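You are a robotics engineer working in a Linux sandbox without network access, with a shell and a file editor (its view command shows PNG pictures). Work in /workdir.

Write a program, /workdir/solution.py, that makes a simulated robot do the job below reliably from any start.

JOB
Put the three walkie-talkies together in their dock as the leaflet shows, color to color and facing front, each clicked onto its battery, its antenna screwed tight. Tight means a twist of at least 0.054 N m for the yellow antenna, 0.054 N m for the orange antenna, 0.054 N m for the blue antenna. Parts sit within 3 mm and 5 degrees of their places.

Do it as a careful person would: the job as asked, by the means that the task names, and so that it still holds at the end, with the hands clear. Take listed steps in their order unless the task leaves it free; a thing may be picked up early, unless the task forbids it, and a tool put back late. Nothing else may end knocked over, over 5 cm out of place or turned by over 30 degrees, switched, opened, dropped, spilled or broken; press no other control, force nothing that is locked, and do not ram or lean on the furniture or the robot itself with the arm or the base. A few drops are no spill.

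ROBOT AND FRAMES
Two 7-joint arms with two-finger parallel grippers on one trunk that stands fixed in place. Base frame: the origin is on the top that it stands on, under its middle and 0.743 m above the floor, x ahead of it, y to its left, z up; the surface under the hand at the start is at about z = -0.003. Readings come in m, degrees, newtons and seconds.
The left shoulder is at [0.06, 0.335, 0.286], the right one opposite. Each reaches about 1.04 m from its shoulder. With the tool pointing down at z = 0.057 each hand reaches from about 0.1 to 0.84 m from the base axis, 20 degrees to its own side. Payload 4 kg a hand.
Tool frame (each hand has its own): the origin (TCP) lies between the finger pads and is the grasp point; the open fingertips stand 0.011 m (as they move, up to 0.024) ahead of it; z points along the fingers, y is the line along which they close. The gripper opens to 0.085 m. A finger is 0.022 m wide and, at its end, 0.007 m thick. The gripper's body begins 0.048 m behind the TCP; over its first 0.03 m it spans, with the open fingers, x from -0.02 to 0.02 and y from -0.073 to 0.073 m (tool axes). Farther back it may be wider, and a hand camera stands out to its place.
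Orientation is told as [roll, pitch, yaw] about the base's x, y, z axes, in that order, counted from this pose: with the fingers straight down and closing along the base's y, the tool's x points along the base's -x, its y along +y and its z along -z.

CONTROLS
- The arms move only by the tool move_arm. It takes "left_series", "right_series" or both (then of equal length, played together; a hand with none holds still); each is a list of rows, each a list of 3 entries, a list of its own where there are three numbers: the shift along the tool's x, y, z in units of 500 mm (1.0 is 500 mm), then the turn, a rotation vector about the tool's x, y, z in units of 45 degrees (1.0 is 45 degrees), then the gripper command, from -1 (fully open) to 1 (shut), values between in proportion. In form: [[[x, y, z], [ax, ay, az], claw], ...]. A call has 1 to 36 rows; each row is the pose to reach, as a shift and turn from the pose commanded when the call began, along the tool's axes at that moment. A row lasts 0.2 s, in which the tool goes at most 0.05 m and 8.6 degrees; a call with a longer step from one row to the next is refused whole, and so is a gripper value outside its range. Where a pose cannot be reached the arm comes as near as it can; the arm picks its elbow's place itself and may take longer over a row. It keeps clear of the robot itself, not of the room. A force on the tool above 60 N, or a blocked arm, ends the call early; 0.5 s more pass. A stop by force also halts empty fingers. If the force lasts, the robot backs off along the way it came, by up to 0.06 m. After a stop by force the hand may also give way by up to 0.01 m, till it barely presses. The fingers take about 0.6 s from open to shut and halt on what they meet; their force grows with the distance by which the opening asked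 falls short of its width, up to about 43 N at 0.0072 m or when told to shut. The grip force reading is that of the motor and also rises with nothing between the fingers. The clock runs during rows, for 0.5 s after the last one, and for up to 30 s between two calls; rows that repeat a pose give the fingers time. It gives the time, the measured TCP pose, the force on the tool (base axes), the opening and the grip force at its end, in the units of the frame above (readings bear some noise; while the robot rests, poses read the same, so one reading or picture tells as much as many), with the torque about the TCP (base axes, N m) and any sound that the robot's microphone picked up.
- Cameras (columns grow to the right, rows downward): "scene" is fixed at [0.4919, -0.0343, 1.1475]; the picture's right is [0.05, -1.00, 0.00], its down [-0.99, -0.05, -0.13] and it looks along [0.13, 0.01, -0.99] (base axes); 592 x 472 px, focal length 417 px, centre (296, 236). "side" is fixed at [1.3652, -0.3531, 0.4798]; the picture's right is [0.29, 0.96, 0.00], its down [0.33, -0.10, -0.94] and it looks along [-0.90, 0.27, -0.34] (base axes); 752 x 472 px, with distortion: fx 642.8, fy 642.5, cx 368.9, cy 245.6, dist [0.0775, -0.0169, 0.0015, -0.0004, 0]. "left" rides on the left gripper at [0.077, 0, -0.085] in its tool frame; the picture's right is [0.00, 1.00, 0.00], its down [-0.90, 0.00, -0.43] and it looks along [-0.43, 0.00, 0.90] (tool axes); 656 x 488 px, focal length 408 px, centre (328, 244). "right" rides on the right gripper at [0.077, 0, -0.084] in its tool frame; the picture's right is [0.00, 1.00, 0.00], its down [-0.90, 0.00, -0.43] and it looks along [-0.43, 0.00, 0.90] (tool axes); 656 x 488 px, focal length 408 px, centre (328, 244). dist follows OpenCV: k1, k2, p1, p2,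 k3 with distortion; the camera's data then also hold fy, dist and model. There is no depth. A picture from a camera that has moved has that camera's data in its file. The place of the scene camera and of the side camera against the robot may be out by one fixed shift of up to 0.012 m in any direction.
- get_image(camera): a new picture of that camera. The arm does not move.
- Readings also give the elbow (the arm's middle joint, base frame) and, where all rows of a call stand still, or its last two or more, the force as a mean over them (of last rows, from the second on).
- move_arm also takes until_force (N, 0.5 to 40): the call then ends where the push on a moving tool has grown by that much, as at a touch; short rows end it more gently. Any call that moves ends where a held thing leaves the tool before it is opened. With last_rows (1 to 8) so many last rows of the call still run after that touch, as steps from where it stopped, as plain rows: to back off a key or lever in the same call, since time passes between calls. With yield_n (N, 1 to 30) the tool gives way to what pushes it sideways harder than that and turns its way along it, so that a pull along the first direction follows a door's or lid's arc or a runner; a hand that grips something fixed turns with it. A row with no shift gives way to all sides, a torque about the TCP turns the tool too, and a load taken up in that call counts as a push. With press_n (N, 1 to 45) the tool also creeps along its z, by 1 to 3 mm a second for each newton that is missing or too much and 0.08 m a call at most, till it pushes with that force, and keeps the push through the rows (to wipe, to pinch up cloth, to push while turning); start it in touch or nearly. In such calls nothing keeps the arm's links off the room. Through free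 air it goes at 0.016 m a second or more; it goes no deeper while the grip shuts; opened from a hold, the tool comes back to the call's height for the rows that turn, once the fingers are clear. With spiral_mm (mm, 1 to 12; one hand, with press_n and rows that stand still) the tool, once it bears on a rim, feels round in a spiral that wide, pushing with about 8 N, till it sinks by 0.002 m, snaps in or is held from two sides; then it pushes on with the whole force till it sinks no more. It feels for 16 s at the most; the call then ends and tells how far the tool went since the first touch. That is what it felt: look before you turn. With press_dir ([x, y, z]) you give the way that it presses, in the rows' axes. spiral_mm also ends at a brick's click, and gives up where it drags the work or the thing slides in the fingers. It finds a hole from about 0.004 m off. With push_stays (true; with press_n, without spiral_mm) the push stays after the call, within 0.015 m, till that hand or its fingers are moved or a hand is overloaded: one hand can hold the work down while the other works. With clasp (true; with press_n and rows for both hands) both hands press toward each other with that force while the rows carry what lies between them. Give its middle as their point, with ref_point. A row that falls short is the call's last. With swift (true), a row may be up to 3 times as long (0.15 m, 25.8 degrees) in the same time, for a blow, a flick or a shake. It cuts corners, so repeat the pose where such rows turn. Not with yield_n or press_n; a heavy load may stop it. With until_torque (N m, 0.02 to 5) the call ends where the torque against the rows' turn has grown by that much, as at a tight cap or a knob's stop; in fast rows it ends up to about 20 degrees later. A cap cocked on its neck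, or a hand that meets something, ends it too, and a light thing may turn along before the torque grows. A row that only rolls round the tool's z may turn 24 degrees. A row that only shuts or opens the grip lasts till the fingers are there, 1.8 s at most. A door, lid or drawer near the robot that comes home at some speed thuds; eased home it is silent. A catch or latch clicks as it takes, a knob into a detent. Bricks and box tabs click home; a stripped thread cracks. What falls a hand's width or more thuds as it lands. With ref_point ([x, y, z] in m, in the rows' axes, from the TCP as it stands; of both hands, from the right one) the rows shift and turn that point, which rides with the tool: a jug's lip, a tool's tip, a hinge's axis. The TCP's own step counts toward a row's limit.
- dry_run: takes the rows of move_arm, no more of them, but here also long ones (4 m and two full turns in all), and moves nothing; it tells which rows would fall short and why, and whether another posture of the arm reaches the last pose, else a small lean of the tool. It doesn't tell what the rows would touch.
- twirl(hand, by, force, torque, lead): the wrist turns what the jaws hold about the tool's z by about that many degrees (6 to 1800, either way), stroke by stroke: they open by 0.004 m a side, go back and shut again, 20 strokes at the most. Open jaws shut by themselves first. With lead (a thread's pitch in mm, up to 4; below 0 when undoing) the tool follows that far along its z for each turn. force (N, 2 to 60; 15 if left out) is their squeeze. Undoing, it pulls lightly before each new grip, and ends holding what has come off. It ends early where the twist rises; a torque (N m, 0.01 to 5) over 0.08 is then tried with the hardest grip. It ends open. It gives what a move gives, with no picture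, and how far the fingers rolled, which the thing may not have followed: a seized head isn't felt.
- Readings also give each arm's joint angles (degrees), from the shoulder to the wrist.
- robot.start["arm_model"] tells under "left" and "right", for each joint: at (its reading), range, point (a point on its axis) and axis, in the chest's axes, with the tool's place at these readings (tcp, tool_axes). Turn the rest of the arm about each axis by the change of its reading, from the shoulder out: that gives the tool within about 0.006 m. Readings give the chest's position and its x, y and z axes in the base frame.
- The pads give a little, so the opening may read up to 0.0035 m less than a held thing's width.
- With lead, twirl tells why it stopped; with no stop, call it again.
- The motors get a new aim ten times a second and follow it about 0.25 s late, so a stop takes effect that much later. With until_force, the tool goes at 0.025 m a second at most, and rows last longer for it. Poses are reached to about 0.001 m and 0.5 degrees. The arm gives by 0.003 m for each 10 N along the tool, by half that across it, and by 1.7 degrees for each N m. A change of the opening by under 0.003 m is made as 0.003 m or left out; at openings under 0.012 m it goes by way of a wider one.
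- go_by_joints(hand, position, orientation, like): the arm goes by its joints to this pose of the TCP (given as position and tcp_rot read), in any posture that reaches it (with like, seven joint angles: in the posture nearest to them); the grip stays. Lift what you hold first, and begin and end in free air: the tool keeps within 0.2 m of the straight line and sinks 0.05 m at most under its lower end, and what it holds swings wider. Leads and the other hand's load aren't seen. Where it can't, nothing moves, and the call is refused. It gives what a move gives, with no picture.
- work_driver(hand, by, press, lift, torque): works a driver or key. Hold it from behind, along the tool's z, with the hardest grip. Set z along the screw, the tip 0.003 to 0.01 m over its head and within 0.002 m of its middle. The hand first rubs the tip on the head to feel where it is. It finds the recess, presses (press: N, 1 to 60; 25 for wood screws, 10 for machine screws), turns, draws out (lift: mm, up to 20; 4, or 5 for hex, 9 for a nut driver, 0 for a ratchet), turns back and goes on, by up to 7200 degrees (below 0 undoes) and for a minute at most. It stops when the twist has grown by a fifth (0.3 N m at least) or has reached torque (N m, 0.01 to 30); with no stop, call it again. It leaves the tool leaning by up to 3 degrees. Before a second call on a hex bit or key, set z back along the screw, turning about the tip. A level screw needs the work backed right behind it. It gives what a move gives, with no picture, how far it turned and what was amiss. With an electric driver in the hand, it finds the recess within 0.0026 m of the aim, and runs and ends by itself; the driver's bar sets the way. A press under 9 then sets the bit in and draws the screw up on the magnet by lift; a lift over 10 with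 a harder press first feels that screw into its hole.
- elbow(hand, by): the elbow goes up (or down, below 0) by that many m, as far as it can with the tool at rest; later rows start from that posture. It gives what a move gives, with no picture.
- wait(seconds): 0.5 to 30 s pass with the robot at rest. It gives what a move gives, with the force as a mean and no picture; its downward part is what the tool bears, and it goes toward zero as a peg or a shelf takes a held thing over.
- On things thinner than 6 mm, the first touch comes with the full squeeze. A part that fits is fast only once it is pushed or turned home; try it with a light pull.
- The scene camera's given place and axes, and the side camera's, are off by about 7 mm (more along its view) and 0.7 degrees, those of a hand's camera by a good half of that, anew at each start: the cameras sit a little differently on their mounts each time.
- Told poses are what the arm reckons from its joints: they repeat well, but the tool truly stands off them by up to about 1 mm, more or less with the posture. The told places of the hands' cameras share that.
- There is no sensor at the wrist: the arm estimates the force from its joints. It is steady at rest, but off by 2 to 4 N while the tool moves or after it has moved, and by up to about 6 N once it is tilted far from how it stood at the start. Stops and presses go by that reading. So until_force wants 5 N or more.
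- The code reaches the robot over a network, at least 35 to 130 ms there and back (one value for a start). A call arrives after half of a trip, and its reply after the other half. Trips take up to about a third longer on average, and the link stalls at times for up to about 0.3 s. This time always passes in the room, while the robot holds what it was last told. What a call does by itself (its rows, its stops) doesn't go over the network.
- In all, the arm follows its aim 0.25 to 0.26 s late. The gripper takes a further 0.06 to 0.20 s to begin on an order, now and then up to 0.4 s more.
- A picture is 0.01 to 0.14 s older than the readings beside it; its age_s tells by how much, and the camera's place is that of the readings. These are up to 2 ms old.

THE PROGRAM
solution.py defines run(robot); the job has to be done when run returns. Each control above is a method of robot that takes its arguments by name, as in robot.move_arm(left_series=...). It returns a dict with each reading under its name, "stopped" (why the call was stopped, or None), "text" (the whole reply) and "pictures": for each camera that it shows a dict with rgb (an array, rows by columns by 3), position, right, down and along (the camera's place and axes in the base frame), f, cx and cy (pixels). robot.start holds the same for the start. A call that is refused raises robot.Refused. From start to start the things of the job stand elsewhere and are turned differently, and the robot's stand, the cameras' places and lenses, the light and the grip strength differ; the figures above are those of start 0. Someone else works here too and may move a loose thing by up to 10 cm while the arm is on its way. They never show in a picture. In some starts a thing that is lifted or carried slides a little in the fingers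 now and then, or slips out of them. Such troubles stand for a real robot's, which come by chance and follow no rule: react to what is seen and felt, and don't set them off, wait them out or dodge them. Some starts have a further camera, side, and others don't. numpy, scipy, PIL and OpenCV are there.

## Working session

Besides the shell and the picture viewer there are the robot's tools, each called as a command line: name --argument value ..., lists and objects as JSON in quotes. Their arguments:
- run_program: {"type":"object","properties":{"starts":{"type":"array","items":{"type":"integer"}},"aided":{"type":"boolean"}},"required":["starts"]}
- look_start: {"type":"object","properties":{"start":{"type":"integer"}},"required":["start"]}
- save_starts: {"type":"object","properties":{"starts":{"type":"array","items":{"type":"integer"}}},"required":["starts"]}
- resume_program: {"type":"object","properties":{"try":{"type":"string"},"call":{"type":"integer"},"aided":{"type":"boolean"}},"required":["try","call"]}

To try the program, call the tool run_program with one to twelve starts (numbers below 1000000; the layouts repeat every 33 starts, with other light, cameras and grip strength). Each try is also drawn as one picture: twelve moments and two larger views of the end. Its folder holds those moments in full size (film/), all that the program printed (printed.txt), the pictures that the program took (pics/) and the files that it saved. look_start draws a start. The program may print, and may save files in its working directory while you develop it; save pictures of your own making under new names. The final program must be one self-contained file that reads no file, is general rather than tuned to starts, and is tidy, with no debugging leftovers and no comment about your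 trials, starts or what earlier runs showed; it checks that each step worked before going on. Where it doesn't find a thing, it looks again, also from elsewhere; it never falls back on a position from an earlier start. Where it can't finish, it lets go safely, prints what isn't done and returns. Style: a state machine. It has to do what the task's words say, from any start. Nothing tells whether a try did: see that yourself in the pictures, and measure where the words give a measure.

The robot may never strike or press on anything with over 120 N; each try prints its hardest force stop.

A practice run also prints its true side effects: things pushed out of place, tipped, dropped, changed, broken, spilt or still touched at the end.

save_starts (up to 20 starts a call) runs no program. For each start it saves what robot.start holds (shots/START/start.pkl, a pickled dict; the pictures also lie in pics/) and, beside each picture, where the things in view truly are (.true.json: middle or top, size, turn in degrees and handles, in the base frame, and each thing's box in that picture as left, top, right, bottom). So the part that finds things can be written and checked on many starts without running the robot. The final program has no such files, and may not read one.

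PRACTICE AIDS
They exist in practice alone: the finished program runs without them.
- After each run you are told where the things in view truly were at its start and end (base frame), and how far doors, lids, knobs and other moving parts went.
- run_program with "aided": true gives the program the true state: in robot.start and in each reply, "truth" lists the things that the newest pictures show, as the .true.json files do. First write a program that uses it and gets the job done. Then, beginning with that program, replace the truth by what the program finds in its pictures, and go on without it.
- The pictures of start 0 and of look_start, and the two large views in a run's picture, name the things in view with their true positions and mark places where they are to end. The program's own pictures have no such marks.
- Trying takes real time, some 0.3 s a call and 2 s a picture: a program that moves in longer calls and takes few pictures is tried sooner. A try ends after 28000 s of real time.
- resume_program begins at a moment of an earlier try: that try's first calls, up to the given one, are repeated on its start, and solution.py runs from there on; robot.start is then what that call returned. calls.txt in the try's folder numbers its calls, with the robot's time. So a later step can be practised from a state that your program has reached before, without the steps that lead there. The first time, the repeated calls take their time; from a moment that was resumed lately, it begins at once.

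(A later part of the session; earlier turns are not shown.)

run_program --starts '[171,204,237,166,167,168,170,172,174,176,177,179]' --aided true

```text
start 171: the program ran to its end; ended at 905 s after 499 calls; force stops 0; side effects: none; picture: runs/025_start171/film.png
truly, at the start (base frame, m): yellow battery middle [0.372, 0.258, 0.031], turned -154.0 degrees; orange battery middle [0.357, 0.188, 0.031], turned 173.0 degrees; blue battery middle [0.365, 0.372, 0.031], turned -56.0 degrees; yellow walkie-talkie middle [-0.145, 0.13, 0.044], turned -175.0 degrees; yellow antenna middle [0.456, 0.348, 0.036], turned 173.0 degrees; orange walkie-talkie middle [-0.212, 0.21, 0.044], turned -175.0 degrees; orange antenna middle [0.446, 0.263, 0.036], turned 173.0 degrees; blue walkie-talkie middle [-0.148, 0.293, 0.014], turned -129.0 degrees; blue antenna middle [0.436, 0.179, 0.036], turned 173.0 degrees; walkie-talkie leaflet middle [0.326, -0.127, 0.127], turned -179.0 degrees; battery tray middle [0.402, 0.268, 0.002], turned 173.0 degrees; walkie-talkie dock middle [0.076, 0.18, 0.015], turned -177.0 degrees
truly, at the end (base frame, m): yellow battery middle [0.164, 0.185, 0.041], turned -178.0 degrees; orange battery middle [0.076, 0.18, 0.041], turned -178.0 degrees; blue battery middle [-0.012, 0.174, 0.041], turned -178.0 degrees; yellow walkie-talkie middle [0.164, 0.185, 0.113], turned -178.0 degrees; yellow antenna middle [0.179, 0.186, 0.186], turned 117.0 degrees; orange walkie-talkie middle [0.076, 0.18, 0.113], turned -178.0 degrees; orange antenna middle [0.091, 0.18, 0.186], turned -106.0 degrees; blue walkie-talkie middle [-0.012, 0.174, 0.113], turned -178.0 degrees; blue antenna middle [0.003, 0.175, 0.186], turned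 -115.0 degrees
set_down: the blue battery slipped out of the grasp
set_down: the blue radio can't be set down at the place chosen
set_down: the blue radio can't be set down at the place chosen
pick: the blue antenna is not where it was
The blue antenna holds a twist of 0.15 N m.
The orange antenna holds a twist of 0.14 N m.
The yellow antenna holds a twist of 0.17 N m.
All three walkie-talkies are assembled.
sim 905 real 1326 cpu 70

start 204: the program ran to its end; ended at 929 s after 486 calls; force stops 0; side effects: none; picture: runs/025_start204/film.png
truly, at the start (base frame, m): yellow battery middle [0.372, 0.258, 0.029], turned -154.0 degrees; orange battery middle [0.357, 0.188, 0.029], turned 173.0 degrees; blue battery middle [0.365, 0.372, 0.029], turned -56.0 degrees; yellow walkie-talkie middle [-0.145, 0.13, 0.042], turned -175.0 degrees; yellow antenna middle [0.456, 0.348, 0.033], turned 173.0 degrees; orange walkie-talkie middle [-0.212, 0.21, 0.042], turned -175.0 degrees; orange antenna middle [0.446, 0.263, 0.033], turned 173.0 degrees; blue walkie-talkie middle [-0.148, 0.293, 0.012], turned -129.0 degrees; blue antenna middle [0.436, 0.179, 0.033], turned 173.0 degrees; walkie-talkie leaflet middle [0.326, -0.127, 0.124], turned -179.0 degrees; battery tray middle [0.402, 0.268, 0.0], turned 173.0 degrees
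truly, at the end (base frame, m): yellow battery middle [0.164, 0.185, 0.039], turned -177.0 degrees; orange battery middle [0.076, 0.18, 0.039], turned -178.0 degrees; blue battery middle [-0.012, 0.174, 0.039], turned -178.0 degrees; yellow walkie-talkie middle [0.164, 0.185, 0.11], turned -177.0 degrees; yellow antenna middle [0.179, 0.186, 0.184], turned -165.0 degrees; orange walkie-talkie middle [0.076, 0.18, 0.11], turned -178.0 degrees; orange antenna middle [0.091, 0.18, 0.184], turned -75.0 degrees; blue walkie-talkie middle [-0.012, 0.174, 0.11], turned -178.0 degrees; blue antenna middle [0.003, 0.175, 0.184], turned -3.0 degrees
set_down: the blue radio can't be set down at the place chosen
set_down: the blue radio can't be set down at the place chosen
The blue antenna holds a twist of 0.18 N m.
The orange antenna holds a twist of 0.17 N m.
The yellow antenna holds a twist of 0.14 N m.
All three walkie-talkies are assembled.
sim 929 real 1336 cpu 77

start 237: the program ran to its end; ended at 971 s after 502 calls; force stops 0; side effects: none; picture: runs/025_start237/film.png
truly, at the start (base frame, m): yellow battery middle [0.372, 0.258, 0.03], turned -154.0 degrees; orange battery middle [0.357, 0.188, 0.03], turned 173.0 degrees; blue battery middle [0.365, 0.372, 0.03], turned -56.0 degrees; yellow walkie-talkie middle [-0.145, 0.13, 0.043], turned -175.0 degrees; yellow antenna middle [0.456, 0.348, 0.034], turned 173.0 degrees; orange walkie-talkie middle [-0.212, 0.21, 0.043], turned -175.0 degrees; orange antenna middle [0.446, 0.263, 0.034], turned 173.0 degrees; blue walkie-talkie middle [-0.148, 0.293, 0.013], turned -129.0 degrees; blue antenna middle [0.436, 0.179, 0.034], turned 173.0 degrees; walkie-talkie leaflet middle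 [0.326, -0.127, 0.125], turned -179.0 degrees; battery tray middle [0.402, 0.268, 0.001], turned 173.0 degrees; walkie-talkie dock middle [0.076, 0.18, 0.014], turned -177.0 degrees
truly, at the end (base frame, m): yellow battery middle [0.164, 0.185, 0.04], turned -178.0 degrees; orange battery middle [0.076, 0.18, 0.04], turned -178.0 degrees; blue battery middle [-0.012, 0.174, 0.04], turned -178.0 degrees; yellow walkie-talkie middle [0.164, 0.185, 0.111], turned -178.0 degrees; yellow antenna middle [0.179, 0.186, 0.185], turned 94.0 degrees; orange walkie-talkie middle [0.076, 0.18, 0.111], turned -178.0 degrees; orange antenna middle [0.091, 0.18, 0.185], turned -78.0 degrees; blue walkie-talkie middle [-0.012, 0.174, 0.111], turned -178.0 degrees; blue antenna middle [0.003, 0.175, 0.185], turned -26.0 degrees
set_down: the blue radio can't be set down at the place chosen
set_down: the blue radio can't be set down at the place chosen
set_down: the blue radio can't be set down at the place chosen
The blue antenna holds a twist of 0.16 N m.
The orange antenna holds a twist of 0.17 N m.
The yellow antenna holds a twist of 0.12 N m.
All three walkie-talkies are assembled.
sim 970 real 1410 cpu 86

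start 166: the program ran to its end; ended at 747 s after 413 calls; force stops 0; side effects: none; picture: runs/025_start166/film.png
truly, at the start (base frame, m): yellow battery middle [0.591, -0.18, 0.034], turned 139.0 degrees; orange battery middle [0.531, -0.225, 0.034], turned 86.0 degrees; blue battery middle [0.646, -0.115, 0.034], turned 139.0 degrees; yellow walkie-talkie middle [0.217, 0.136, 0.047], turned 128.0 degrees; yellow antenna middle [0.707, -0.167, 0.039], turned 139.0 degrees; orange walkie-talkie middle [0.247, 0.213, 0.017], turned 139.0 degrees; orange antenna middle [0.652, -0.232, 0.039], turned 139.0 degrees; blue walkie-talkie middle [0.35, 0.241, 0.047], turned 128.0 degrees; blue antenna middle [0.596, -0.297, 0.039], turned 139.0 degrees; walkie-talkie leaflet middle [0.355, -0.5, 0.13], turned 141.0 degrees; walkie-talkie dock middle [0.397, -0.055, 0.018], turned 131.0 degrees; battery tray middle [0.618, -0.203, 0.005], turned 139.0 degrees
truly, at the end (base frame, m): yellow battery middle [0.455, -0.121, 0.044], turned 130.0 degrees; orange battery middle [0.397, -0.055, 0.044], turned 130.0 degrees; blue battery middle [0.339, 0.011, 0.044], turned 130.0 degrees; yellow walkie-talkie middle [0.455, -0.121, 0.116], turned 130.0 degrees; yellow antenna middle [0.465, -0.132, 0.189], turned -121.0 degrees; orange walkie-talkie middle [0.397, -0.055, 0.116], turned 130.0 degrees; orange antenna middle [0.406, -0.066, 0.189], turned -111.0 degrees; blue walkie-talkie middle [0.339, 0.011, 0.116], turned 131.0 degrees; blue antenna middle [0.348, 0.0, 0.189], turned -102.0 degrees; walkie-talkie leaflet middle [0.355, -0.5, 0.13], turned 141.0 degrees
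The blue antenna holds a twist of 0.22 N m.
The orange antenna holds a twist of 0.26 N m.
The yellow antenna holds a twist of 0.21 N m.
All three walkie-talkies are assembled.
sim 747 real 1142 cpu 58

start 167: the program ran to its end; ended at 737 s after 431 calls; force stops 0; side effects: none; picture: runs/025_start167/film.png
truly, at the start (base frame, m): yellow battery middle [0.567, -0.058, 0.029], turned 91.0 degrees; orange battery middle [0.482, -0.059, 0.029], turned 91.0 degrees; blue battery middle [0.665, -0.072, 0.029], turned -150.0 degrees; yellow walkie-talkie middle [0.475, 0.546, 0.012], turned 91.0 degrees; yellow antenna middle [0.654, -0.137, 0.034], turned 91.0 degrees; orange walkie-talkie middle [0.552, 0.56, 0.042], turned 76.0 degrees; orange antenna middle [0.569, -0.138, 0.034], turned 91.0 degrees; blue walkie-talkie middle [0.619, 0.48, 0.042], turned 76.0 degrees; blue antenna middle [0.484, -0.139, 0.034], turned 91.0 degrees; walkie-talkie leaflet middle [0.23, -0.046, 0.125], turned 84.0 degrees; walkie-talkie dock middle [0.492, 0.195, 0.013], turned 89.0 degrees; battery tray middle [0.568, -0.093, 0.0], turned 91.0 degrees
truly, at the end (base frame, m): yellow battery middle [0.491, 0.107, 0.039], turned 88.0 degrees; orange battery middle [0.493, 0.195, 0.039], turned 88.0 degrees; blue battery middle [0.494, 0.283, 0.039], turned 88.0 degrees; yellow walkie-talkie middle [0.491, 0.107, 0.111], turned 88.0 degrees; yellow antenna middle [0.49, 0.092, 0.184], turned -150.0 degrees; orange walkie-talkie middle [0.493, 0.195, 0.111], turned 88.0 degrees; orange antenna middle [0.492, 0.18, 0.184], turned 157.0 degrees; blue walkie-talkie middle [0.494, 0.283, 0.111], turned 88.0 degrees; blue antenna middle [0.493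, 0.268, 0.184], turned 149.0 degrees
The blue antenna holds a twist of 0.18 N m.
The orange antenna holds a twist of 0.14 N m.
The yellow antenna holds a twist of 0.18 N m.
All three walkie-talkies are assembled.
sim 737 real 1145 cpu 54

start 168: the program ran to its end; ended at 816 s after 474 calls; force stops 0; side effects: none; picture: runs/025_start168/film.png
truly, at the start (base frame, m): yellow battery middle [0.647, -0.181, 0.037], turned 128.0 degrees; orange battery middle [0.586, -0.23, 0.037], turned 122.0 degrees; blue battery middle [0.706, -0.136, 0.037], turned -146.0 degrees; yellow walkie-talkie middle [0.267, 0.117, 0.02], turned 134.0 degrees; yellow antenna middle [0.773, -0.207, 0.041], turned 122.0 degrees; orange walkie-talkie middle [0.292, 0.215, 0.02], turned 27.0 degrees; orange antenna middle [0.701, -0.252, 0.041], turned 122.0 degrees; blue walkie-talkie middle [0.377, 0.245, 0.05], turned 133.0 degrees; blue antenna middle [0.629, -0.298, 0.041], turned 122.0 degrees; walkie-talkie leaflet middle [0.431, -0.448, 0.133], turned 122.0 degrees; walkie-talkie dock middle [0.445, -0.044, 0.021], turned 133.0 degrees; battery tray middle [0.677, -0.214, 0.008], turned 122.0 degrees; walkie-talkie tray middle [0.294, 0.209, 0.006], turned 133.0 degrees
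truly, at the end (base frame, m): yellow battery middle [0.505, -0.108, 0.047], turned 132.0 degrees; orange battery middle [0.442, -0.041, 0.055], turned 133.0 degrees; blue battery middle [0.385, 0.021, 0.047], turned 132.0 degrees; yellow walkie-talkie middle [0.505, -0.108, 0.118], turned 132.0 degrees; yellow antenna middle [0.515, -0.119, 0.192], turned -166.0 degrees; orange walkie-talkie middle [0.292, 0.215, 0.02], turned 27.0 degrees; orange antenna middle [0.7, -0.253, 0.041], turned 122.0 degrees; blue walkie-talkie middle [0.385, 0.021, 0.118], turned 132.0 degrees; blue antenna middle [0.395, 0.01, 0.192], turned -69.0 degrees; walkie-talkie leaflet middle [0.431, -0.448, 0.133], turned 122.0 degrees
insert: the orange battery slipped out of the grasp
search: the dock is not where it was
The orange battery is nowhere to be seen.
pick: the right hand finds no way to the blue battery
pick: the right hand finds no way to the yellow battery
pick: the right hand finds no way to the yellow battery
pick: the right hand finds no way to the blue battery
pick: the right hand finds no way to the yellow battery
pick: the right hand finds no way to the blue battery
pick: the yellow radio slipped out of the grasp
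The yellow radio does not get into its seat; it is set down and taken anew.
The blue antenna holds a twist of 0.18 N m.
The yellow antenna holds a twist of 0.25 N m.
Not done: orange battery, orange radio, orange antenna.
sim 816 real 1190 cpu 74

start 170: the program ran to its end; ended at 692 s after 412 calls; force stops 0; side effects: none; picture: runs/025_start170/film.png
truly, at the start (base frame, m): yellow battery middle [0.645, -0.157, 0.035], turned -51.0 degrees; orange battery middle [0.56, -0.211, 0.035], turned 134.0 degrees; blue battery middle [0.682, -0.093, 0.035], turned 134.0 degrees; yellow walkie-talkie middle [0.194, 0.104, 0.048], turned 140.0 degrees; yellow antenna middle [0.738, -0.15, 0.04], turned 134.0 degrees; orange walkie-talkie middle [0.202, 0.207, 0.048], turned 140.0 degrees; orange antenna middle [0.677, -0.21, 0.04], turned 134.0 degrees; blue walkie-talkie middle [0.302, 0.235, 0.048], turned 140.0 degrees; blue antenna middle [0.616, -0.269, 0.04], turned 134.0 degrees; walkie-talkie leaflet middle [0.393, -0.458, 0.131], turned 131.0 degrees; battery tray middle [0.645, -0.177, 0.006], turned 134.0 degrees; walkie-talkie dock middle [0.407, -0.066, 0.019], turned 141.0 degrees; walkie-talkie tray middle [0.225, 0.188, 0.004], turned 140.0 degrees
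truly, at the end (base frame, m): yellow battery middle [0.475, -0.122, 0.045], turned 140.0 degrees; orange battery middle [0.407, -0.066, 0.045], turned 139.0 degrees; blue battery middle [0.339, -0.011, 0.045], turned 139.0 degrees; yellow walkie-talkie middle [0.475, -0.122, 0.117], turned 140.0 degrees; yellow antenna middle [0.487, -0.132, 0.19], turned -145.0 degrees; orange walkie-talkie middle [0.407, -0.066, 0.117], turned 140.0 degrees; orange antenna middle [0.418, -0.076, 0.19], turned -115.0 degrees; blue walkie-talkie middle [0.339, -0.011, 0.117], turned 140.0 degrees; blue antenna middle [0.35, -0.02, 0.19], turned -106.0 degrees; walkie-talkie leaflet middle [0.393, -0.458, 0.131], turned 131.0 degrees
The blue antenna holds a twist of 0.12 N m.
The orange antenna holds a twist of 0.14 N m.
The yellow antenna holds a twist of 0.15 N m.
All three walkie-talkies are assembled.
sim 692 real 1075 cpu 51

start 172: the program ran to its end; ended at 694 s after 397 calls; force stops 0; side effects: none; picture: runs/025_start172/film.png
truly, at the start (base frame, m): yellow battery middle [0.663, -0.262, 0.027], turned -47.0 degrees; orange battery middle [0.601, -0.311, 0.027], turned 136.0 degrees; blue battery middle [0.704, -0.199, 0.027], turned -101.0 degrees; yellow walkie-talkie middle [0.21, 0.045, 0.04], turned 139.0 degrees; yellow antenna middle [0.777, -0.245, 0.032], turned 136.0 degrees; orange walkie-talkie middle [0.22, 0.148, 0.04], turned 139.0 degrees; orange antenna middle [0.718, -0.306, 0.032], turned 136.0 degrees; blue walkie-talkie middle [0.321, 0.174, 0.04], turned 139.0 degrees; blue antenna middle [0.659, -0.367, 0.032], turned 136.0 degrees; walkie-talkie dock middle [0.403, -0.106, 0.011], turned 138.0 degrees;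 walkie-talkie leaflet middle [0.408, -0.42, 0.123], turned 146.0 degrees; walkie-talkie tray middle [0.243, 0.129, -0.004], turned 139.0 degrees; battery tray middle [0.686, -0.275, -0.002], turned 136.0 degrees
truly, at the end (base frame, m): yellow battery middle [0.469, -0.165, 0.037], turned 137.0 degrees; orange battery middle [0.403, -0.106, 0.037], turned 137.0 degrees; blue battery middle [0.338, -0.047, 0.037], turned 137.0 degrees; yellow walkie-talkie middle [0.469, -0.165, 0.108], turned 137.0 degrees; yellow antenna middle [0.48, -0.175, 0.182], turned -158.0 degrees; orange walkie-talkie middle [0.403, -0.106, 0.108], turned 137.0 degrees; orange antenna middle [0.414, -0.116, 0.182], turned 143.0 degrees; blue walkie-talkie middle [0.338, -0.047, 0.108], turned 137.0 degrees; blue antenna middle [0.348, -0.058, 0.182], turned -108.0 degrees
The blue antenna holds a twist of 0.14 N m.
The orange antenna holds a twist of 0.18 N m.
The yellow antenna holds a twist of 0.16 N m.
All three walkie-talkies are assembled.
sim 694 real 1045 cpu 51

start 174: the program ran to its end; ended at 800 s after 443 calls; force stops 0; side effects: none; picture: runs/025_start174/film.png
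truly, at the start (base frame, m): yellow battery middle [0.548, -0.165, 0.027], turned -20.0 degrees; orange battery middle [0.484, -0.242, 0.027], turned 135.0 degrees; blue battery middle [0.604, -0.121, 0.027], turned 135.0 degrees; yellow walkie-talkie middle [0.151, 0.103, 0.04], turned 136.0 degrees; yellow antenna middle [0.661, -0.178, 0.032], turned 135.0 degrees; orange walkie-talkie middle [0.189, 0.189, 0.01], turned -61.0 degrees; orange antenna middle [0.601, -0.238, 0.032], turned 135.0 degrees; blue walkie-talkie middle [0.275, 0.21, 0.01], turned -55.0 degrees; blue antenna middle [0.541, -0.298, 0.032], turned 135.0 degrees; walkie-talkie leaflet middle [0.394, -0.465, 0.123], turned 131.0 degrees; walkie-talkie dock middle [0.328, -0.054, 0.011], turned 134.0 degrees; battery tray middle [0.569, -0.206, -0.002], turned 135.0 degrees; walkie-talkie tray middle [0.188, 0.185, -0.004], turned 136.0 degrees
truly, at the end (base frame, m): yellow battery middle [0.389, -0.117, 0.037], turned 133.0 degrees; orange battery middle [0.328, -0.054, 0.037], turned 133.0 degrees; blue battery middle [0.266, 0.009, 0.037], turned 133.0 degrees; yellow walkie-talkie middle [0.389, -0.117, 0.109], turned 133.0 degrees; yellow antenna middle [0.4, -0.128, 0.182], turned -61.0 degrees; orange walkie-talkie middle [0.328, -0.054, 0.109], turned 133.0 degrees; orange antenna middle [0.338, -0.065, 0.182], turned -111.0 degrees; blue walkie-talkie middle [0.266, 0.009, 0.109], turned 133.0 degrees; blue antenna middle [0.277, -0.002, 0.182], turned -101.0 degrees; walkie-talkie leaflet middle [0.394, -0.465, 0.123], turned 131.0 degrees
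The blue antenna holds a twist of 0.17 N m.
The orange antenna holds a twist of 0.13 N m.
The yellow antenna holds a twist of 0.16 N m.
All three walkie-talkies are assembled.
sim 800 real 1177 cpu 58

start 176: the program ran to its end; ended at 852 s after 506 calls; force stops 0; side effects: none; picture: runs/025_start176/film.png
truly, at the start (base frame, m): yellow battery middle [0.515, -0.104, 0.033], turned -85.0 degrees; orange battery middle [0.43, -0.104, 0.033], turned 37.0 degrees; blue battery middle [0.606, -0.086, 0.033], turned 89.0 degrees; yellow walkie-talkie middle [0.488, 0.388, 0.046], turned 106.0 degrees; yellow antenna middle [0.605, -0.166, 0.038], turned 89.0 degrees; orange walkie-talkie middle [0.553, 0.469, 0.046], turned 106.0 degrees; orange antenna middle [0.52, -0.164, 0.038], turned 89.0 degrees; blue walkie-talkie middle [0.633, 0.431, 0.016], turned -53.0 degrees; blue antenna middle [0.435, -0.162, 0.038], turned 89.0 degrees; battery tray middle [0.521, -0.119, 0.004], turned 89.0 degrees; walkie-talkie dock middle [0.501, 0.146, 0.017], turned 84.0 degrees; walkie-talkie leaflet middle [0.246, -0.055, 0.129], turned 87.0 degrees
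truly, at the end (base frame, m): yellow battery middle [0.493, 0.058, 0.043], turned 83.0 degrees; orange battery middle [0.501, 0.146, 0.043], turned 83.0 degrees; blue battery middle [0.51, 0.233, 0.043], turned 83.0 degrees; yellow walkie-talkie middle [0.493, 0.058, 0.114], turned 83.0 degrees; yellow antenna middle [0.491, 0.043, 0.188], turned -160.0 degrees; orange walkie-talkie middle [0.501, 0.146, 0.114], turned 83.0 degrees; orange antenna middle [0.5, 0.131, 0.188], turned 132.0 degrees; blue walkie-talkie middle [0.51, 0.233, 0.114], turned 83.0 degrees; blue antenna middle [0.508, 0.218, 0.188], turned -128.0 degrees
insert: the yellow radio slipped out of the grasp
insert: the blue radio slipped out of the grasp
The blue antenna holds a twist of 0.14 N m.
The orange antenna holds a twist of 0.15 N m.
The yellow antenna holds a twist of 0.18 N m.
All three walkie-talkies are assembled.
sim 852 real 1308 cpu 74

start 177: the program ran to its end; ended at 725 s after 411 calls; force stops 0; side effects: none; picture: runs/025_start177/film.png
truly, at the start (base frame, m): yellow battery middle [0.525, -0.117, 0.034], turned 80.0 degrees; orange battery middle [0.445, -0.09, 0.034], turned 41.0 degrees; blue battery middle [0.609, -0.132, 0.034], turned 80.0 degrees; yellow walkie-talkie middle [0.451, 0.408, 0.047], turned 93.0 degrees; yellow antenna middle [0.596, -0.211, 0.039], turned 80.0 degrees; orange walkie-talkie middle [0.524, 0.452, 0.017], turned -162.0 degrees; orange antenna middle [0.512, -0.196, 0.039], turned 80.0 degrees; blue walkie-talkie middle [0.621, 0.418, 0.047], turned 93.0 degrees; blue antenna middle [0.428, -0.182, 0.039], turned 80.0 degrees; walkie-talkie dock middle [0.469, 0.167, 0.018], turned 88.0 degrees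; battery tray middle [0.52, -0.152, 0.005], turned 80.0 degrees; walkie-talkie leaflet middle [0.251, -0.097, 0.13], turned 86.0 degrees
truly, at the end (base frame, m): yellow battery middle [0.465, 0.08, 0.044], turned 86.0 degrees; orange battery middle [0.469, 0.167, 0.044], turned 86.0 degrees; blue battery middle [0.473, 0.255, 0.044], turned 86.0 degrees; yellow walkie-talkie middle [0.465, 0.08, 0.116], turned 86.0 degrees; yellow antenna middle [0.465, 0.065, 0.189], turned -164.0 degrees; orange walkie-talkie middle [0.469, 0.167, 0.116], turned 86.0 degrees; orange antenna middle [0.468, 0.153, 0.189], turned -164.0 degrees; blue walkie-talkie middle [0.473, 0.255, 0.116], turned 86.0 degrees; blue antenna middle [0.472, 0.24, 0.189], turned -134.0 degrees
The blue antenna holds a twist of 0.16 N m.
The yellow antenna holds a twist of 0.11 N m.
The orange antenna holds a twist of 0.10 N m.
All three walkie-talkies are assembled.
sim 725 real 1136 cpu 57

start 179: the program ran to its end; ended at 797 s after 449 calls; force stops 0; side effects: none; picture: runs/025_start179/film.png
truly, at the start (base frame, m): yellow battery middle [0.648, -0.239, 0.033], turned 155.0 degrees; orange battery middle [0.612, -0.316, 0.033], turned 155.0 degrees; blue battery middle [0.698, -0.178, 0.033], turned -173.0 degrees; yellow walkie-talkie middle [0.178, 0.102, 0.016], turned 37.0 degrees; yellow antenna middle [0.757, -0.196, 0.038], turned 155.0 degrees; orange walkie-talkie middle [0.214, 0.202, 0.016], turned 164.0 degrees; orange antenna middle [0.721, -0.273, 0.038], turned 155.0 degrees; blue walkie-talkie middle [0.307, 0.214, 0.046], turned 126.0 degrees; blue antenna middle [0.684, -0.35, 0.038], turned 155.0 degrees; walkie-talkie leaflet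 middle [0.376, -0.477, 0.129], turned 119.0 degrees; walkie-talkie dock middle [0.422, -0.083, 0.017], turned 136.0 degrees; battery tray middle [0.68, -0.254, 0.004], turned 155.0 degrees
truly, at the end (base frame, m): yellow battery middle [0.485, -0.145, 0.043], turned 135.0 degrees; orange battery middle [0.422, -0.083, 0.043], turned 135.0 degrees; blue battery middle [0.359, -0.022, 0.043], turned 135.0 degrees; yellow walkie-talkie middle [0.485, -0.145, 0.114], turned 135.0 degrees; yellow antenna middle [0.495, -0.155, 0.188], turned -131.0 degrees; orange walkie-talkie middle [0.422, -0.083, 0.114], turned 134.0 degrees; orange antenna middle [0.432, -0.094, 0.188], turned 170.0 degrees; blue walkie-talkie middle [0.359, -0.022, 0.114], turned 134.0 degrees; blue antenna middle [0.369, -0.033, 0.188], turned -91.0 degrees; walkie-talkie leaflet middle [0.376, -0.477, 0.129], turned 119.0 degrees
The blue antenna holds a twist of 0.17 N m.
The orange antenna holds a twist of 0.18 N m.
The yellow antenna holds a twist of 0.13 N m.
All three walkie-talkies are assembled.
sim 797 real 1174 cpu 61
```

```bash
cd /workdir; grep -n -B14 -A75 "orange battery slipped" runs/025_start168/dbg.txt | cut -c1-200; grep -n -E "NO TRAVEL|dry" runs/025_start168/dbg.txt | cut -c1-250 | head -30
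```

```text
66-115 == PICK battery orange
67-122    . 70 move_ r 14 [ 585.8 -230.3  131.4] j [ 12  40   2  83  -2  58 -67] F [0.1, -0.2, 0.0] Mz 0.0 op 0.0416 0.0  
68-122  pic 71 0.6s dock False sh 0.52 g 0.88 err[-0.6 -0.3 -0. ] yaw -0 tilt 0/0
69-122   LOST battery yellow 0.48 err[-0.4 -0.8 -1. ] yaw 0 tilt 0/0
70-122   exp orange battery g 0.92 m 170 err[-0.6 -1.  -0.7] yaw 0 tilt 0/0
71-124    . 72 move_ r 1 [ 585.6 -230.8  127. ] j [ 12  40   2  82  -2  58 -67] F [0.5, -1.7, 0.8] Mz -0.01 op 0.0416 0.2  
72-127    . 73 move_ r 14 [ 585.1 -231.    61.2] j [ 12  46   2  86  -2  48 -67] F [0.8, 0.0, 0.5] Mz 0.14 op 0.0416 0.1  
73-128    . 74 move_ r 1 [ 585.  -231.    61.3] j [ 12  46   2  86  -2  48 -67] F [0.6, -0.1, 0.5] Mz 0.13 op 0.0321 38.8  
74-130    . 75 move_ r 4 [ 584.8 -231.    86. ] j [ 12  43   2  85  -2  52 -67] F [0.9, -1.2, -2.2] Mz -0.16 op 0.0321 39.4  
75-130 == INSERT battery orange
76-133    . 77 move_ r 12 [482.1 -76.1 126. ] j [ 31  35   1  93  -1  52 -79] F [0.9, -0.3, 0.6] Mz 0.01 op 0.016 39.0 STOP stopped in row 9 (right hand): the held thing left the tool; the comma 
77-134    . 78 move_ r 26 [483.  -76.3 125.9] j [ 31  35   1  92  -1  52 -79] F [-0.5, -0.6, 1.9] Mz 0.01 op 0.016 39.0 STOP stopped in row 2 (right hand): the force on the tool changed by as muc 
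78-135    . 79 move_ r 1 [482.3 -77.2 126. ] j [ 31  35   1  93  -1  52 -79] F [0.6, -0.7, 0.6] Mz -0.06 op 0.0272 0.1  
79-136    . 80 move_ r 5 [482.4 -77.5 196.2] j [ 31  30   1  87  -1  62 -79] F [-0.1, -1.2, -0.9] Mz -0.07 op 0.0272 0.0  
80:136 PRINT insert: the orange battery slipped out of the grasp
81-136 == RECOVER battery orange
82-136 == CHOOSE battery orange
83-136 == SEARCH battery yellow
84-141    . 82 move_ r 22 [ 619.1 -210.1  254.3] j [  23   39   23   62  -15   82 -137] F [1.1, -0.5, 0.2] Mz 0.0 op 0.0853 0.0  
85-141  pic 83 1.2s dock False sh 0.54 g 0.73 err[-0.6 -0.3 -0. ] yaw -0 tilt 0/0
86-141   NEW yellow battery g 0.79 m 195 err[-0.4 -0.9 -0.4] yaw -0 tilt 0/0
87-141 == CHOOSE battery yellow
88-141 == SEARCH battery orange
89-146    . 85 move_ r 14 [ 509.9 -105.2  255. ] j [ 28  29   2  78  -1  73 -70] F [0.5, -2.0, -0.2] Mz -0.14 op 0.0853 0.0  
90-146  pic 86 0.4s dock True sh 1.01 g 0.84 err[-0.4 -0.6 -0. ] yaw -0 tilt 0/0
91-146  is_seated battery orange False sh 1.03 g 0.34 err[-48.4  41.4 -28. ] yaw 2 tilt 0/0
92-150    . 88 move_ r 14 [511.8 -47.5 254.5] j [ 22  34 -18  70  10  77   6] F [1.3, -2.0, -1.8] Mz -0.02 op 0.0853 0.0  
93-150  pic 89 0.4s dock True sh 1.01 g 0.86 err[-0.2 -0.5 -0. ] yaw -0 tilt 0/0
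94-150  is_seated battery orange False sh 1.03 g 0.28 err[-48.2  41.5 -28. ] yaw 2 tilt 0/0
95-154    . 91 move_ r 14 [379. -49. 257.] j [ 10  25 -45  92  18  70  76] F [1.2, -0.6, 0.2] Mz -0.02 op 0.0853 0.1  
96-154  pic 92 0.1s dock False sh 1.01 g 0.87 err[-0.2 -0.5 -0. ] yaw -0 tilt 0/0
97-154 PRINT search: the dock is not where it was
98-154 == FIND_DOCK battery orange
99-154  spot_dock 93 0.85 [450. -10.]
100-154  spot_dock 94 0.68 [780. 625.]
101-157    . 96 move_ r 5 [408.6  -8.1 273.7] j [ 16  30 -43  81  21  77  75] F [0.1, -1.8, -1.2] Mz 0.02 op 0.0853 0.1  
102-157  spot_dock 97 0.88 [450. -50.]
103-157  accept True ('0.88', 'err[ 0.  -0.7 -0. ] yaw 0 tilt 0/0')
104-157 == CHOOSE battery orange
105-157 == SEARCH battery orange
106-160    . 99 move_ r 13 [511.6 -47.2 255.1] j [ 22  34 -19  70  11  77   5] F [-1.1, -1.4, -0.5] Mz 0.07 op 0.0853 0.1  
107-160  pic 100 0.3s dock True sh 1.01 g 0.85 err[-0.1 -0.6 -0. ] yaw -0 tilt 0/0
108-160  is_seated battery orange False sh 1.03 g 0.28 err[-48.1  41.4 -28. ] yaw 2 tilt 0/0
109-164    . 102 move_ r 14 [ 510.8 -105.2  254.6] j [ 28  28   3  78  -2  73 -70] F [1.7, 0.4, -0.2] Mz -0.04 op 0.0853 0.1  
110-164  pic 103 0.3s dock True sh 1.01 g 0.84 err[-0.5 -0.7 -0. ] yaw -0 tilt 0/0
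111-164  is_seated battery orange False sh 1.04 g 0.34 err[-48.5  41.3 -28. ] yaw 2 tilt 0/0
112-168    . 105 move_ r 14 [437.2 -49.7 256.6] j [ 24  26 -19  84   9  71   1] F [1.6, 0.1, -0.5] Mz -0.1 op 0.0853 0.1  
113-168  pic 106 0.2s dock True sh 1.01 g 0.87 err[-0.3 -0.5 -0. ] yaw -0 tilt 0/0
114-168  is_seated battery orange False sh 1.03 g 0.29 err[-48.3  41.5 -28. ] yaw 2 tilt 0/0
115-172    . 108 move_ r 15 [526.4  86.3 257.2] j [ 30  52 -36  42  27  92  81] F [0.4, -1.7, -0.6] Mz -0.04 op 0.0853 0.1  
116-172  pic 109 0.3s dock True sh 0.94 g 0.86 err[ 0.3 -0.6 -0. ] yaw -0 tilt 0/0
117-172  is_seated battery orange False sh 1.03 g 0.31 err[-47.7  41.4 -28. ] yaw 2 tilt 0/0
118-176    . 111 move_ r 13 [ 588.1 -211.1  257.6] j [  2  35 -20  68  12  78  24] F [0.2, -0.6, -1.2] Mz -0.06 op 0.0853 0.1  
119-176  pic 112 0.2s dock False sh 0.57 g 0.73 err[ 0.3 -0.6 -0. ] yaw -0 tilt 0/0
120-176  is_seated battery orange False sh 0.58 g 0.41 err[-47.7  41.4 -28. ] yaw 2 tilt 0/0
121-180    . 114 move_ r 15 [ 678.9 -152.2  252.6] j [ 16  38   1  64  -2  63 -60] F [0.8, 0.1, -1.3] Mz -0.09 op 0.0853 0.0  
122-180  pic 115 0.3s dock False sh 0.37 g 0.62 err[ 0.3 -0.6 -0. ] yaw -0 tilt 0/0
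123-180  is_seated battery orange False sh 0.59 g 0.38 err[-47.7  41.4 -28. ] yaw 2 tilt 0/0
124-184    . 117 move_ r 18 [ 290.5 -185.6  256.6] j [ 10  -1 -21 118   0  63  14] F [1.3, -0.3, -0.5] Mz -0.04 op 0.0853 0.1  
125-184  pic 118 0.8s dock False sh 0.00 g 0.00 err[ 0.3 -0.6 -0. ] yaw -0 tilt 0/0
126-184  is_seated battery orange None sh 0.00 g 0.00 err[-47.7  41.4 -28. ] yaw 2 tilt 0/0
127-189    . 120 move_ r 16 [231.6 110.7 257.4] j [ 40  32 -47  83  24  75  46] F [1.5, -1.2, -1.8] Mz -0.08 op 0.0853 0.0  
128-189  pic 121 0.4s dock True sh 0.97 g 0.86 err[ 1.6 -1.5 -0. ] yaw 0 tilt 0/0
129-189  is_seated battery orange False sh 1.04 g 0.15 err[-46.4  40.5 -28. ] yaw 2 tilt 0/0
130-193    . 123 move_ r 14 [368.9 197.8 256.6] j [ 42  54 -56  46  42  95 131] F [-1.3, -0.6, -0.1] Mz -0.04 op 0.0853 0.1  
131-193  pic 124 0.1s dock False sh 0.35 g 0.88 err[ 1.6 -1.5 -0. ] yaw 0 tilt 0/0
132-193  is_seated battery orange None sh 0.02 g 0.00 err[-46.4  40.5 -28. ] yaw 2 tilt 0/0
133-196    . 125 elbow r 0 [368.8 197.5 256.9] j [ 56  46 -10  48   7  88 147] F [1.6, -1.2, -0.7] Mz 0.04 op 0.0853 0.0  
134-200    . 127 move_ r 17 [ 413.7 -335.1  256.9] j [ 17   9  21 107  -4  65  96] F [0.3, 0.8, 0.4] Mz 0.01 op 0.0853 0.1  
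135-200  pic 128 0.3s dock False sh 0.00 g 0.00 err[ 1.6 -1.5 -0. ] yaw 0 tilt 0/0
136-200  is_seated battery orange None sh 0.00 g 0.00 err[-46.4  40.5 -28. ] yaw 2 tilt 0/0
137-206    . 130 move_ r 24 [152.7 -54.7 255.6] j [ 84   1  13 116   0  64 -71] F [0.2, -0.9, -0.9] Mz 0.07 op 0.0853 0.2  
138-206  pic 131 1.5s dock False sh 0.00 g 0.00 err[ 1.6 -1.5 -0. ] yaw 0 tilt 0/0
139-206  is_seated battery orange None sh 0.00 g 0.00 err[-46.4  40.5 -28. ] yaw 2 tilt 0/0
140-216    . 133 move_ r 36 [ 709.2 -360.   254. ] j [ 0 53 12 32 -9 96 96] F [-0.2, 0.0, -1.7] Mz 0.01 op 0.0853 0.0  
141-217    . 134 move_ r 1 [ 709.  -360.   253.8] j [ 0 53 12 32 -9 95 96] F [-0.3, 0.1, -1.1] Mz -0.02 op 0.0853 0.1  
142-217  pic 135 0.1s dock False sh 0.00 g 0.00 err[ 1.6 -1.5 -0. ] yaw 0 tilt 0/0
143-217  is_seated battery orange None sh 0.00 g 0.00 err[-46.4  40.5 -28. ] yaw 2 tilt 0/0
144-219    . 137 move_ r 9 [ 763.3 -248.1  241.3] j [  8  48   3  46  -2  70 144] F [-1.5, -2.0, -1.5] Mz 0.05 op 0.0853 0.1  
145-219  pic 138 0.1s dock False sh 0.00 g 0.00 err[ 1.6 -1.5 -0. ] yaw 0 tilt 0/0
146-219  is_seated battery orange None sh 0.00 g 0.00 err[-46.4  40.5 -28. ] yaw 2 tilt 0/0
147-223    . 140 move_ r 13 [ 583.8 -503.6  256.6] j [ -7  36  23  67 -14  80  89] F [2.1, -0.8, -0.4] Mz 0.06 op 0.0853 0.0  
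148-223  pic 141 0.1s dock False sh 0.00 g 0.00 err[ 1.6 -1.5 -0. ] yaw 0 tilt 0/0
149-223  is_seated battery orange None sh 0.00 g 0.00 err[-46.4  40.5 -28. ] yaw 2 tilt 0/0
150-231    . 143 move_ r 36 [212.9 159.4 254.8] j [  95   33   39   77  -20   78 -101] F [1.5, -1.7, -0.2] Mz 0.03 op 0.0853 0.1  
151-233    . 144 move_ r 6 [128.  207.4 253.7] j [ 104   38   41   70  -24   81 -125] F [0.7, -1.1, 0.2] Mz -0.05 op 0.0853 0.2  
152-233  pic 145 1.0s dock False sh 0.00 g 0.00 err[ 1.6 -1.5 -0. ] yaw 0 tilt 0/0
153-233   NEW blue radio g 0.80 m 154 err[-519.2  188.5  -29.6] yaw 99 tilt 81/0
154-233  is_seated battery orange None sh 0.00 g 0.00 err[-46.4  40.5 -28. ] yaw 2 tilt 0/0
155-238    . 147 move_ r 17 [274.4 342.3 257. ] j [ 79  48  19  45 -17  74 -34] F [0.8, -0.9, -0.2] Mz -0.03 op 0.0853 0.0  
159:238    dry right hand would fall short: row 4, 5, 6, 7, 8, 9, 10, 11, 12, 13, 14, 15 (row 4: the arm would meet the other arm; short by 0.029 m and 1.0 degrees; another posture of the arm reaches the last pose)
160:238  NO TRAVEL right [-48.5 145.5 256.9] [567.1 103.1  27.2   0.   72.7  -1.9] 0.0s
161:238  NO TRAVEL right [-61.2 200.9 238.7] [678.3 103.1  48.7   0.  100.3  -1.9] 0.0s
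171:245  NO TRAVEL right [ 704.6 -137.   132.4] [688.9  17.1  59.3  -0.   79.3 -17.6] 0.0s
179:245  NO TRAVEL right [ 646.8 -181.8  132.2] [622.9  14.7  48.3  -0.   66.8  66.6] 0.0s
187:245  NO TRAVEL right [ 646.8 -181.8  132.2] [ 622.9   14.7   48.3   -0.    66.8 -113.4] 0.0s
195:245  NO TRAVEL right [ 704.6 -137.   129.1] [ 688.1   17.1   59.5   -0.    78.8 -107.6] 0.0s
203:245  NO TRAVEL right [ 646.8 -181.8  129. ] [622.1  14.7  48.5  -0.   66.3 -23.4] 0.0s
211:245  NO TRAVEL right [ 684.1 -151.3  129.1] [589.1  13.9  45.1   7.2  46.6 -25.1] 0.0s
```

```bash
cd /workdir && grep -n -B45 -A14 "yellow radio does not get" runs/025_start168/dbg.txt | cut -c1-200
```

```text
387-464    . 273 move_ r 2 [ 505.1 -109.2  172.2] j [ 49  36  38  89 -23  64 -53] F [0.8, -2.0, -1.8] Mz 0.0 op 0.0321 38.8  
388-464  pic 274 0.5s dock True sh 0.38 g 0.87 err[-0.8 -0.5 -0. ] yaw -0 tilt 0/0
389-464   held g 0.74 moved [ 9.   0.1  0.3 -0.  -9.4 -0. ] err[ 1.9 -3.4 -4. ] yaw 0 tilt 9/20 prior err[ 2.9 -4.4 -3.7] yaw 0 tilt 0/20
390-464  is_seated battery yellow True sh 0.40 g 0.96 err[-1.  -1.5 -0. ] yaw -0 tilt 0/0
391-466    . 275 move_ r 2 [ 502.9 -106.7  171.8] j [ 59  36  42  92 -17  57 -61] F [1.5, -1.4, -1.9] Mz -0.02 op 0.0321 39.2  
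392-467    . 276 move_ r 5 [ 501.5 -106.   162.4] j [ 58  36  42  93 -17  56 -61] F [0.2, -1.6, -1.2] Mz 0.03 op 0.0321 38.4 STOP stopped in row 4 (right hand): the force on the tool changed by as muc
393-468    . 277 move_ r 3 [ 501.9 -105.7  162.4] j [ 58  36  42  93 -17  56 -62] F [1.0, -1.2, -0.6] Mz 0.02 op 0.0321 38.3 STOP stopped in row 3 (right hand): the force on the tool changed by as muc
394-468  proud 8.4
395-469    . 278 move_ r 2 [ 501.4 -106.   177.3] j [ 59  35  42  92 -16  58 -62] F [-0.5, -1.0, -4.2] Mz -0.12 op 0.0321 39.5  
396-470    . 279 move_ r 2 [ 502.2 -106.5  172.4] j [ 58  36  42  92 -16  58 -62] F [-1.3, -1.7, -1.2] Mz -0.07 op 0.0321 38.6  
397-470  pic 280 0.3s dock True sh 0.30 g 0.90 err[-1.2  0.  -0. ] yaw -0 tilt 0/0
398-470   held g 0.78 moved [-0.  -0.1  0.7  0.1 -0.  -0. ] err[ 2.1 -4.1 -2.9] yaw 0 tilt 0/11 prior err[ 2.  -4.1 -3.6] yaw 0 tilt 0/11
399-470  is_seated battery yellow None sh 0.09 g 0.75 err[-2.2 -0.3 -0. ] yaw -0 tilt 0/0
400-471    . 281 move_ r 1 [ 499.7 -103.5  170.5] j [ 59  36  42  92 -17  57 -62] F [0.2, -1.6, -1.9] Mz 0.01 op 0.0321 39.0  
401-472    . 282 move_ r 5 [ 499.8 -103.6  162.5] j [ 59  36  41  93 -17  56 -62] F [-0.6, 0.9, 0.1] Mz -0.05 op 0.0321 38.5 STOP stopped in row 4 (right hand): the force on the tool changed by as muc
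402-474    . 283 move_ r 4 [ 499.6 -102.8  162.4] j [ 59  36  41  93 -17  56 -62] F [-1.4, 0.7, 0.3] Mz -0.03 op 0.0321 39.4 STOP stopped in row 3 (right hand): the force on the tool changed by as muc
403-474  proud 9.1
404-475    . 284 move_ r 2 [ 499.4 -102.7  176.8] j [ 59  35  42  92 -16  58 -62] F [1.6, -1.5, -2.1] Mz -0.15 op 0.0321 38.4  
405-476    . 285 move_ r 2 [ 500.5 -105.2  171.8] j [ 59  35  42  92 -16  57 -62] F [-0.1, -0.2, 1.3] Mz 0.02 op 0.0321 38.7  
406-476  pic 286 0.3s dock True sh 0.31 g 0.90 err[-0.8 -0.4 -0. ] yaw -0 tilt 0/0
407-476   held g 0.77 moved [-0.1  0.  -0.4  0.  -0.1 -0. ] err[ 2.7 -3.7 -3.9] yaw -0 tilt 0/11 prior err[ 2.6 -3.6 -3.5] yaw 0 tilt 0/11
408-476  is_seated battery yellow None sh 0.13 g 0.75 err[-1.8 -0.8 -0. ] yaw -0 tilt 0/0
409-477    . 287 move_ r 1 [ 502.  -107.4  170. ] j [ 58  36  42  93 -16  57 -62] F [-0.4, -1.4, -0.6] Mz 0.07 op 0.0321 38.6  
410-478    . 288 move_ r 5 [ 502.7 -107.1  162.5] j [ 58  36  41  93 -17  56 -62] F [-0.9, -1.1, 0.2] Mz 0.04 op 0.0321 39.4 STOP stopped in row 4 (right hand): the force on the tool changed by as muc
411-479    . 289 move_ r 3 [ 502.7 -106.8  162.5] j [ 58  36  41  93 -17  56 -62] F [-1.7, -1.7, 0.6] Mz 0.03 op 0.0321 38.3 STOP stopped in row 3 (right hand): the force on the tool changed by as muc
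412-479  proud 8.8
413-480    . 290 move_ r 2 [ 502.4 -106.8  177.2] j [ 58  35  41  92 -16  58 -62] F [0.5, -1.8, -3.0] Mz -0.13 op 0.0321 38.5  
414-481    . 291 move_ r 2 [ 500.9 -105.6  172.2] j [ 58  35  41  92 -16  57 -62] F [1.4, -2.3, -1.6] Mz -0.01 op 0.0321 39.0  
415-481  pic 292 0.3s dock True sh 0.31 g 0.90 err[-1.  -0.3 -0. ] yaw -0 tilt 0/0
416-481   held g 0.77 moved [-0.1  0.   0.1  0.  -0.1 -0. ] err[ 2.2 -4.3 -3.4] yaw -0 tilt 0/11 prior err[ 2.1 -4.1 -3.5] yaw -0 tilt 0/11
417-481  is_seated battery yellow None sh 0.12 g 0.75 err[-2.  -0.6 -0. ] yaw -0 tilt 0/0
418-482    . 293 move_ r 1 [ 499.2 -106.1  170.4] j [ 59  35  41  93 -16  57 -62] F [-0.8, -1.6, -1.9] Mz 0.08 op 0.0321 39.0  
419-484    . 294 move_ r 5 [ 499.5 -106.1  162.4] j [ 58  36  41  94 -16  56 -62] F [-0.3, -0.7, 1.0] Mz -0.07 op 0.0321 38.9 STOP stopped in row 4 (right hand): the force on the tool changed by as mu
420-485    . 295 move_ r 3 [ 499.6 -105.7  162.3] j [ 58  36  41  94 -16  56 -62] F [-1.0, -1.2, 0.6] Mz 0.09 op 0.0321 39.1 STOP stopped in row 3 (right hand): the force on the tool changed by as muc
421-485  proud 8.8
422-486    . 296 move_ r 2 [ 499.3 -107.2  176.6] j [ 58  35  41  92 -16  58 -62] F [0.4, -2.1, -3.1] Mz -0.2 op 0.0321 38.9  
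423-487    . 297 move_ r 2 [ 500.8 -104.5  172.4] j [ 58  35  41  92 -16  57 -63] F [0.7, -1.2, -1.8] Mz 0.0 op 0.0321 38.6  
424-487  pic 298 0.3s dock True sh 0.30 g 0.92 err[-0.9 -0.3 -0. ] yaw 0 tilt 0/0
425-487   held g 0.77 moved [ 0.1 -0.1  0.4  0.1  0.1  0. ] err[ 2.2 -3.9 -2.8] yaw -0 tilt 0/11 prior err[ 2.2 -4.2 -3.1] yaw -0 tilt 0/11
426-487  is_seated battery yellow None sh 0.14 g 0.75 err[-1.9 -0.6 -0. ] yaw 0 tilt 0/0
427-488    . 299 move_ r 1 [ 502.3 -103.6  170. ] j [ 58  35  41  93 -16  56 -62] F [1.2, -2.9, -0.6] Mz 0.11 op 0.0321 39.4  
428-490    . 300 move_ r 5 [ 502.1 -104.1  162.4] j [ 58  36  40  93 -16  56 -62] F [-0.8, -0.9, 1.0] Mz -0.02 op 0.0321 38.6 STOP stopped in row 4 (right hand): the force on the tool changed by as mu
429-491    . 301 move_ r 4 [ 502.1 -103.9  162.4] j [ 58  36  40  93 -16  56 -62] F [-0.4, -1.4, 1.1] Mz 0.05 op 0.0321 38.6 STOP stopped in row 3 (right hand): the force on the tool changed by as muc
430-491  proud 9.2
431-492    . 302 move_ r 2 [ 502.3 -104.3  176.1] j [ 58  35  41  92 -16  58 -63] F [1.0, -1.4, -1.5] Mz -0.1 op 0.0321 38.9  
432:492 PRINT The yellow radio does not get into its seat; it is set down and taken anew.
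433-492 == PUT_AWAY radio yellow
434-492 == SET_DOWN radio yellow
435-494    . 304 move_ r 9 [555.7  12.4 105.7] j [ 55  50  31  74 -18  58 -55] F [-0.9, -0.2, -1.0] Mz -0.07 op 0.0321 39.2  
436-494  pic 305 0.5s dock False sh 0.26 g 0.78 err[-0.9 -0.3 -0. ] yaw 0 tilt 0/0
437-494   held g 0.87 moved [11.9  0.3  0.1 -0.1 -9.7  0.1] err[-0.9 -1.1 -1.1] yaw 0 tilt 10/10 prior err[ 2.8 -2.8 -0.5] yaw 0 tilt 0/10
438-496    . 306 move_ r 2 [554.   13.3 104.2] j [ 64  51  38  78 -14  51 -61] F [-0.9, -2.1, -3.1] Mz 0.02 op 0.0321 39.0  
439-498    . 307 move_ r 6 [554.6  13.4  80.4] j [ 64  53  38  80 -15  48 -61] F [0.2, -0.3, 2.3] Mz -0.02 op 0.0321 39.1 STOP stopped in row 6 (right hand): the force on the tool changed by as muc 
440-498  proud -0.7
441-499    . 308 move_ r 1 [554.6  13.4  80.4] j [ 64  53  38  80 -15  48 -61] F [0.1, -0.6, 2.2] Mz -0.02 op 0.0433 0.1  
442-500    . 309 move_ r 5 [533.7  25.6 147. ] j [ 67  47  40  78 -12  56 -63] F [0.6, -2.2, -1.2] Mz -0.04 op 0.0433 0.0  
443-500  pic 310 0.5s dock False sh 0.39 g 0.72 err[-0.9 -0.3 -0. ] yaw 0 tilt 0/0
444-500   LOST battery orange 0.26 err[ 26.3 -28.6  18.7] yaw -4 tilt 0/46
445-500   exp yellow radio g 0.86 m 538 err[-0.4 -0.8 -0.6] yaw 0 tilt 0/0
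446-500 == CHOOSE radio yellow
```

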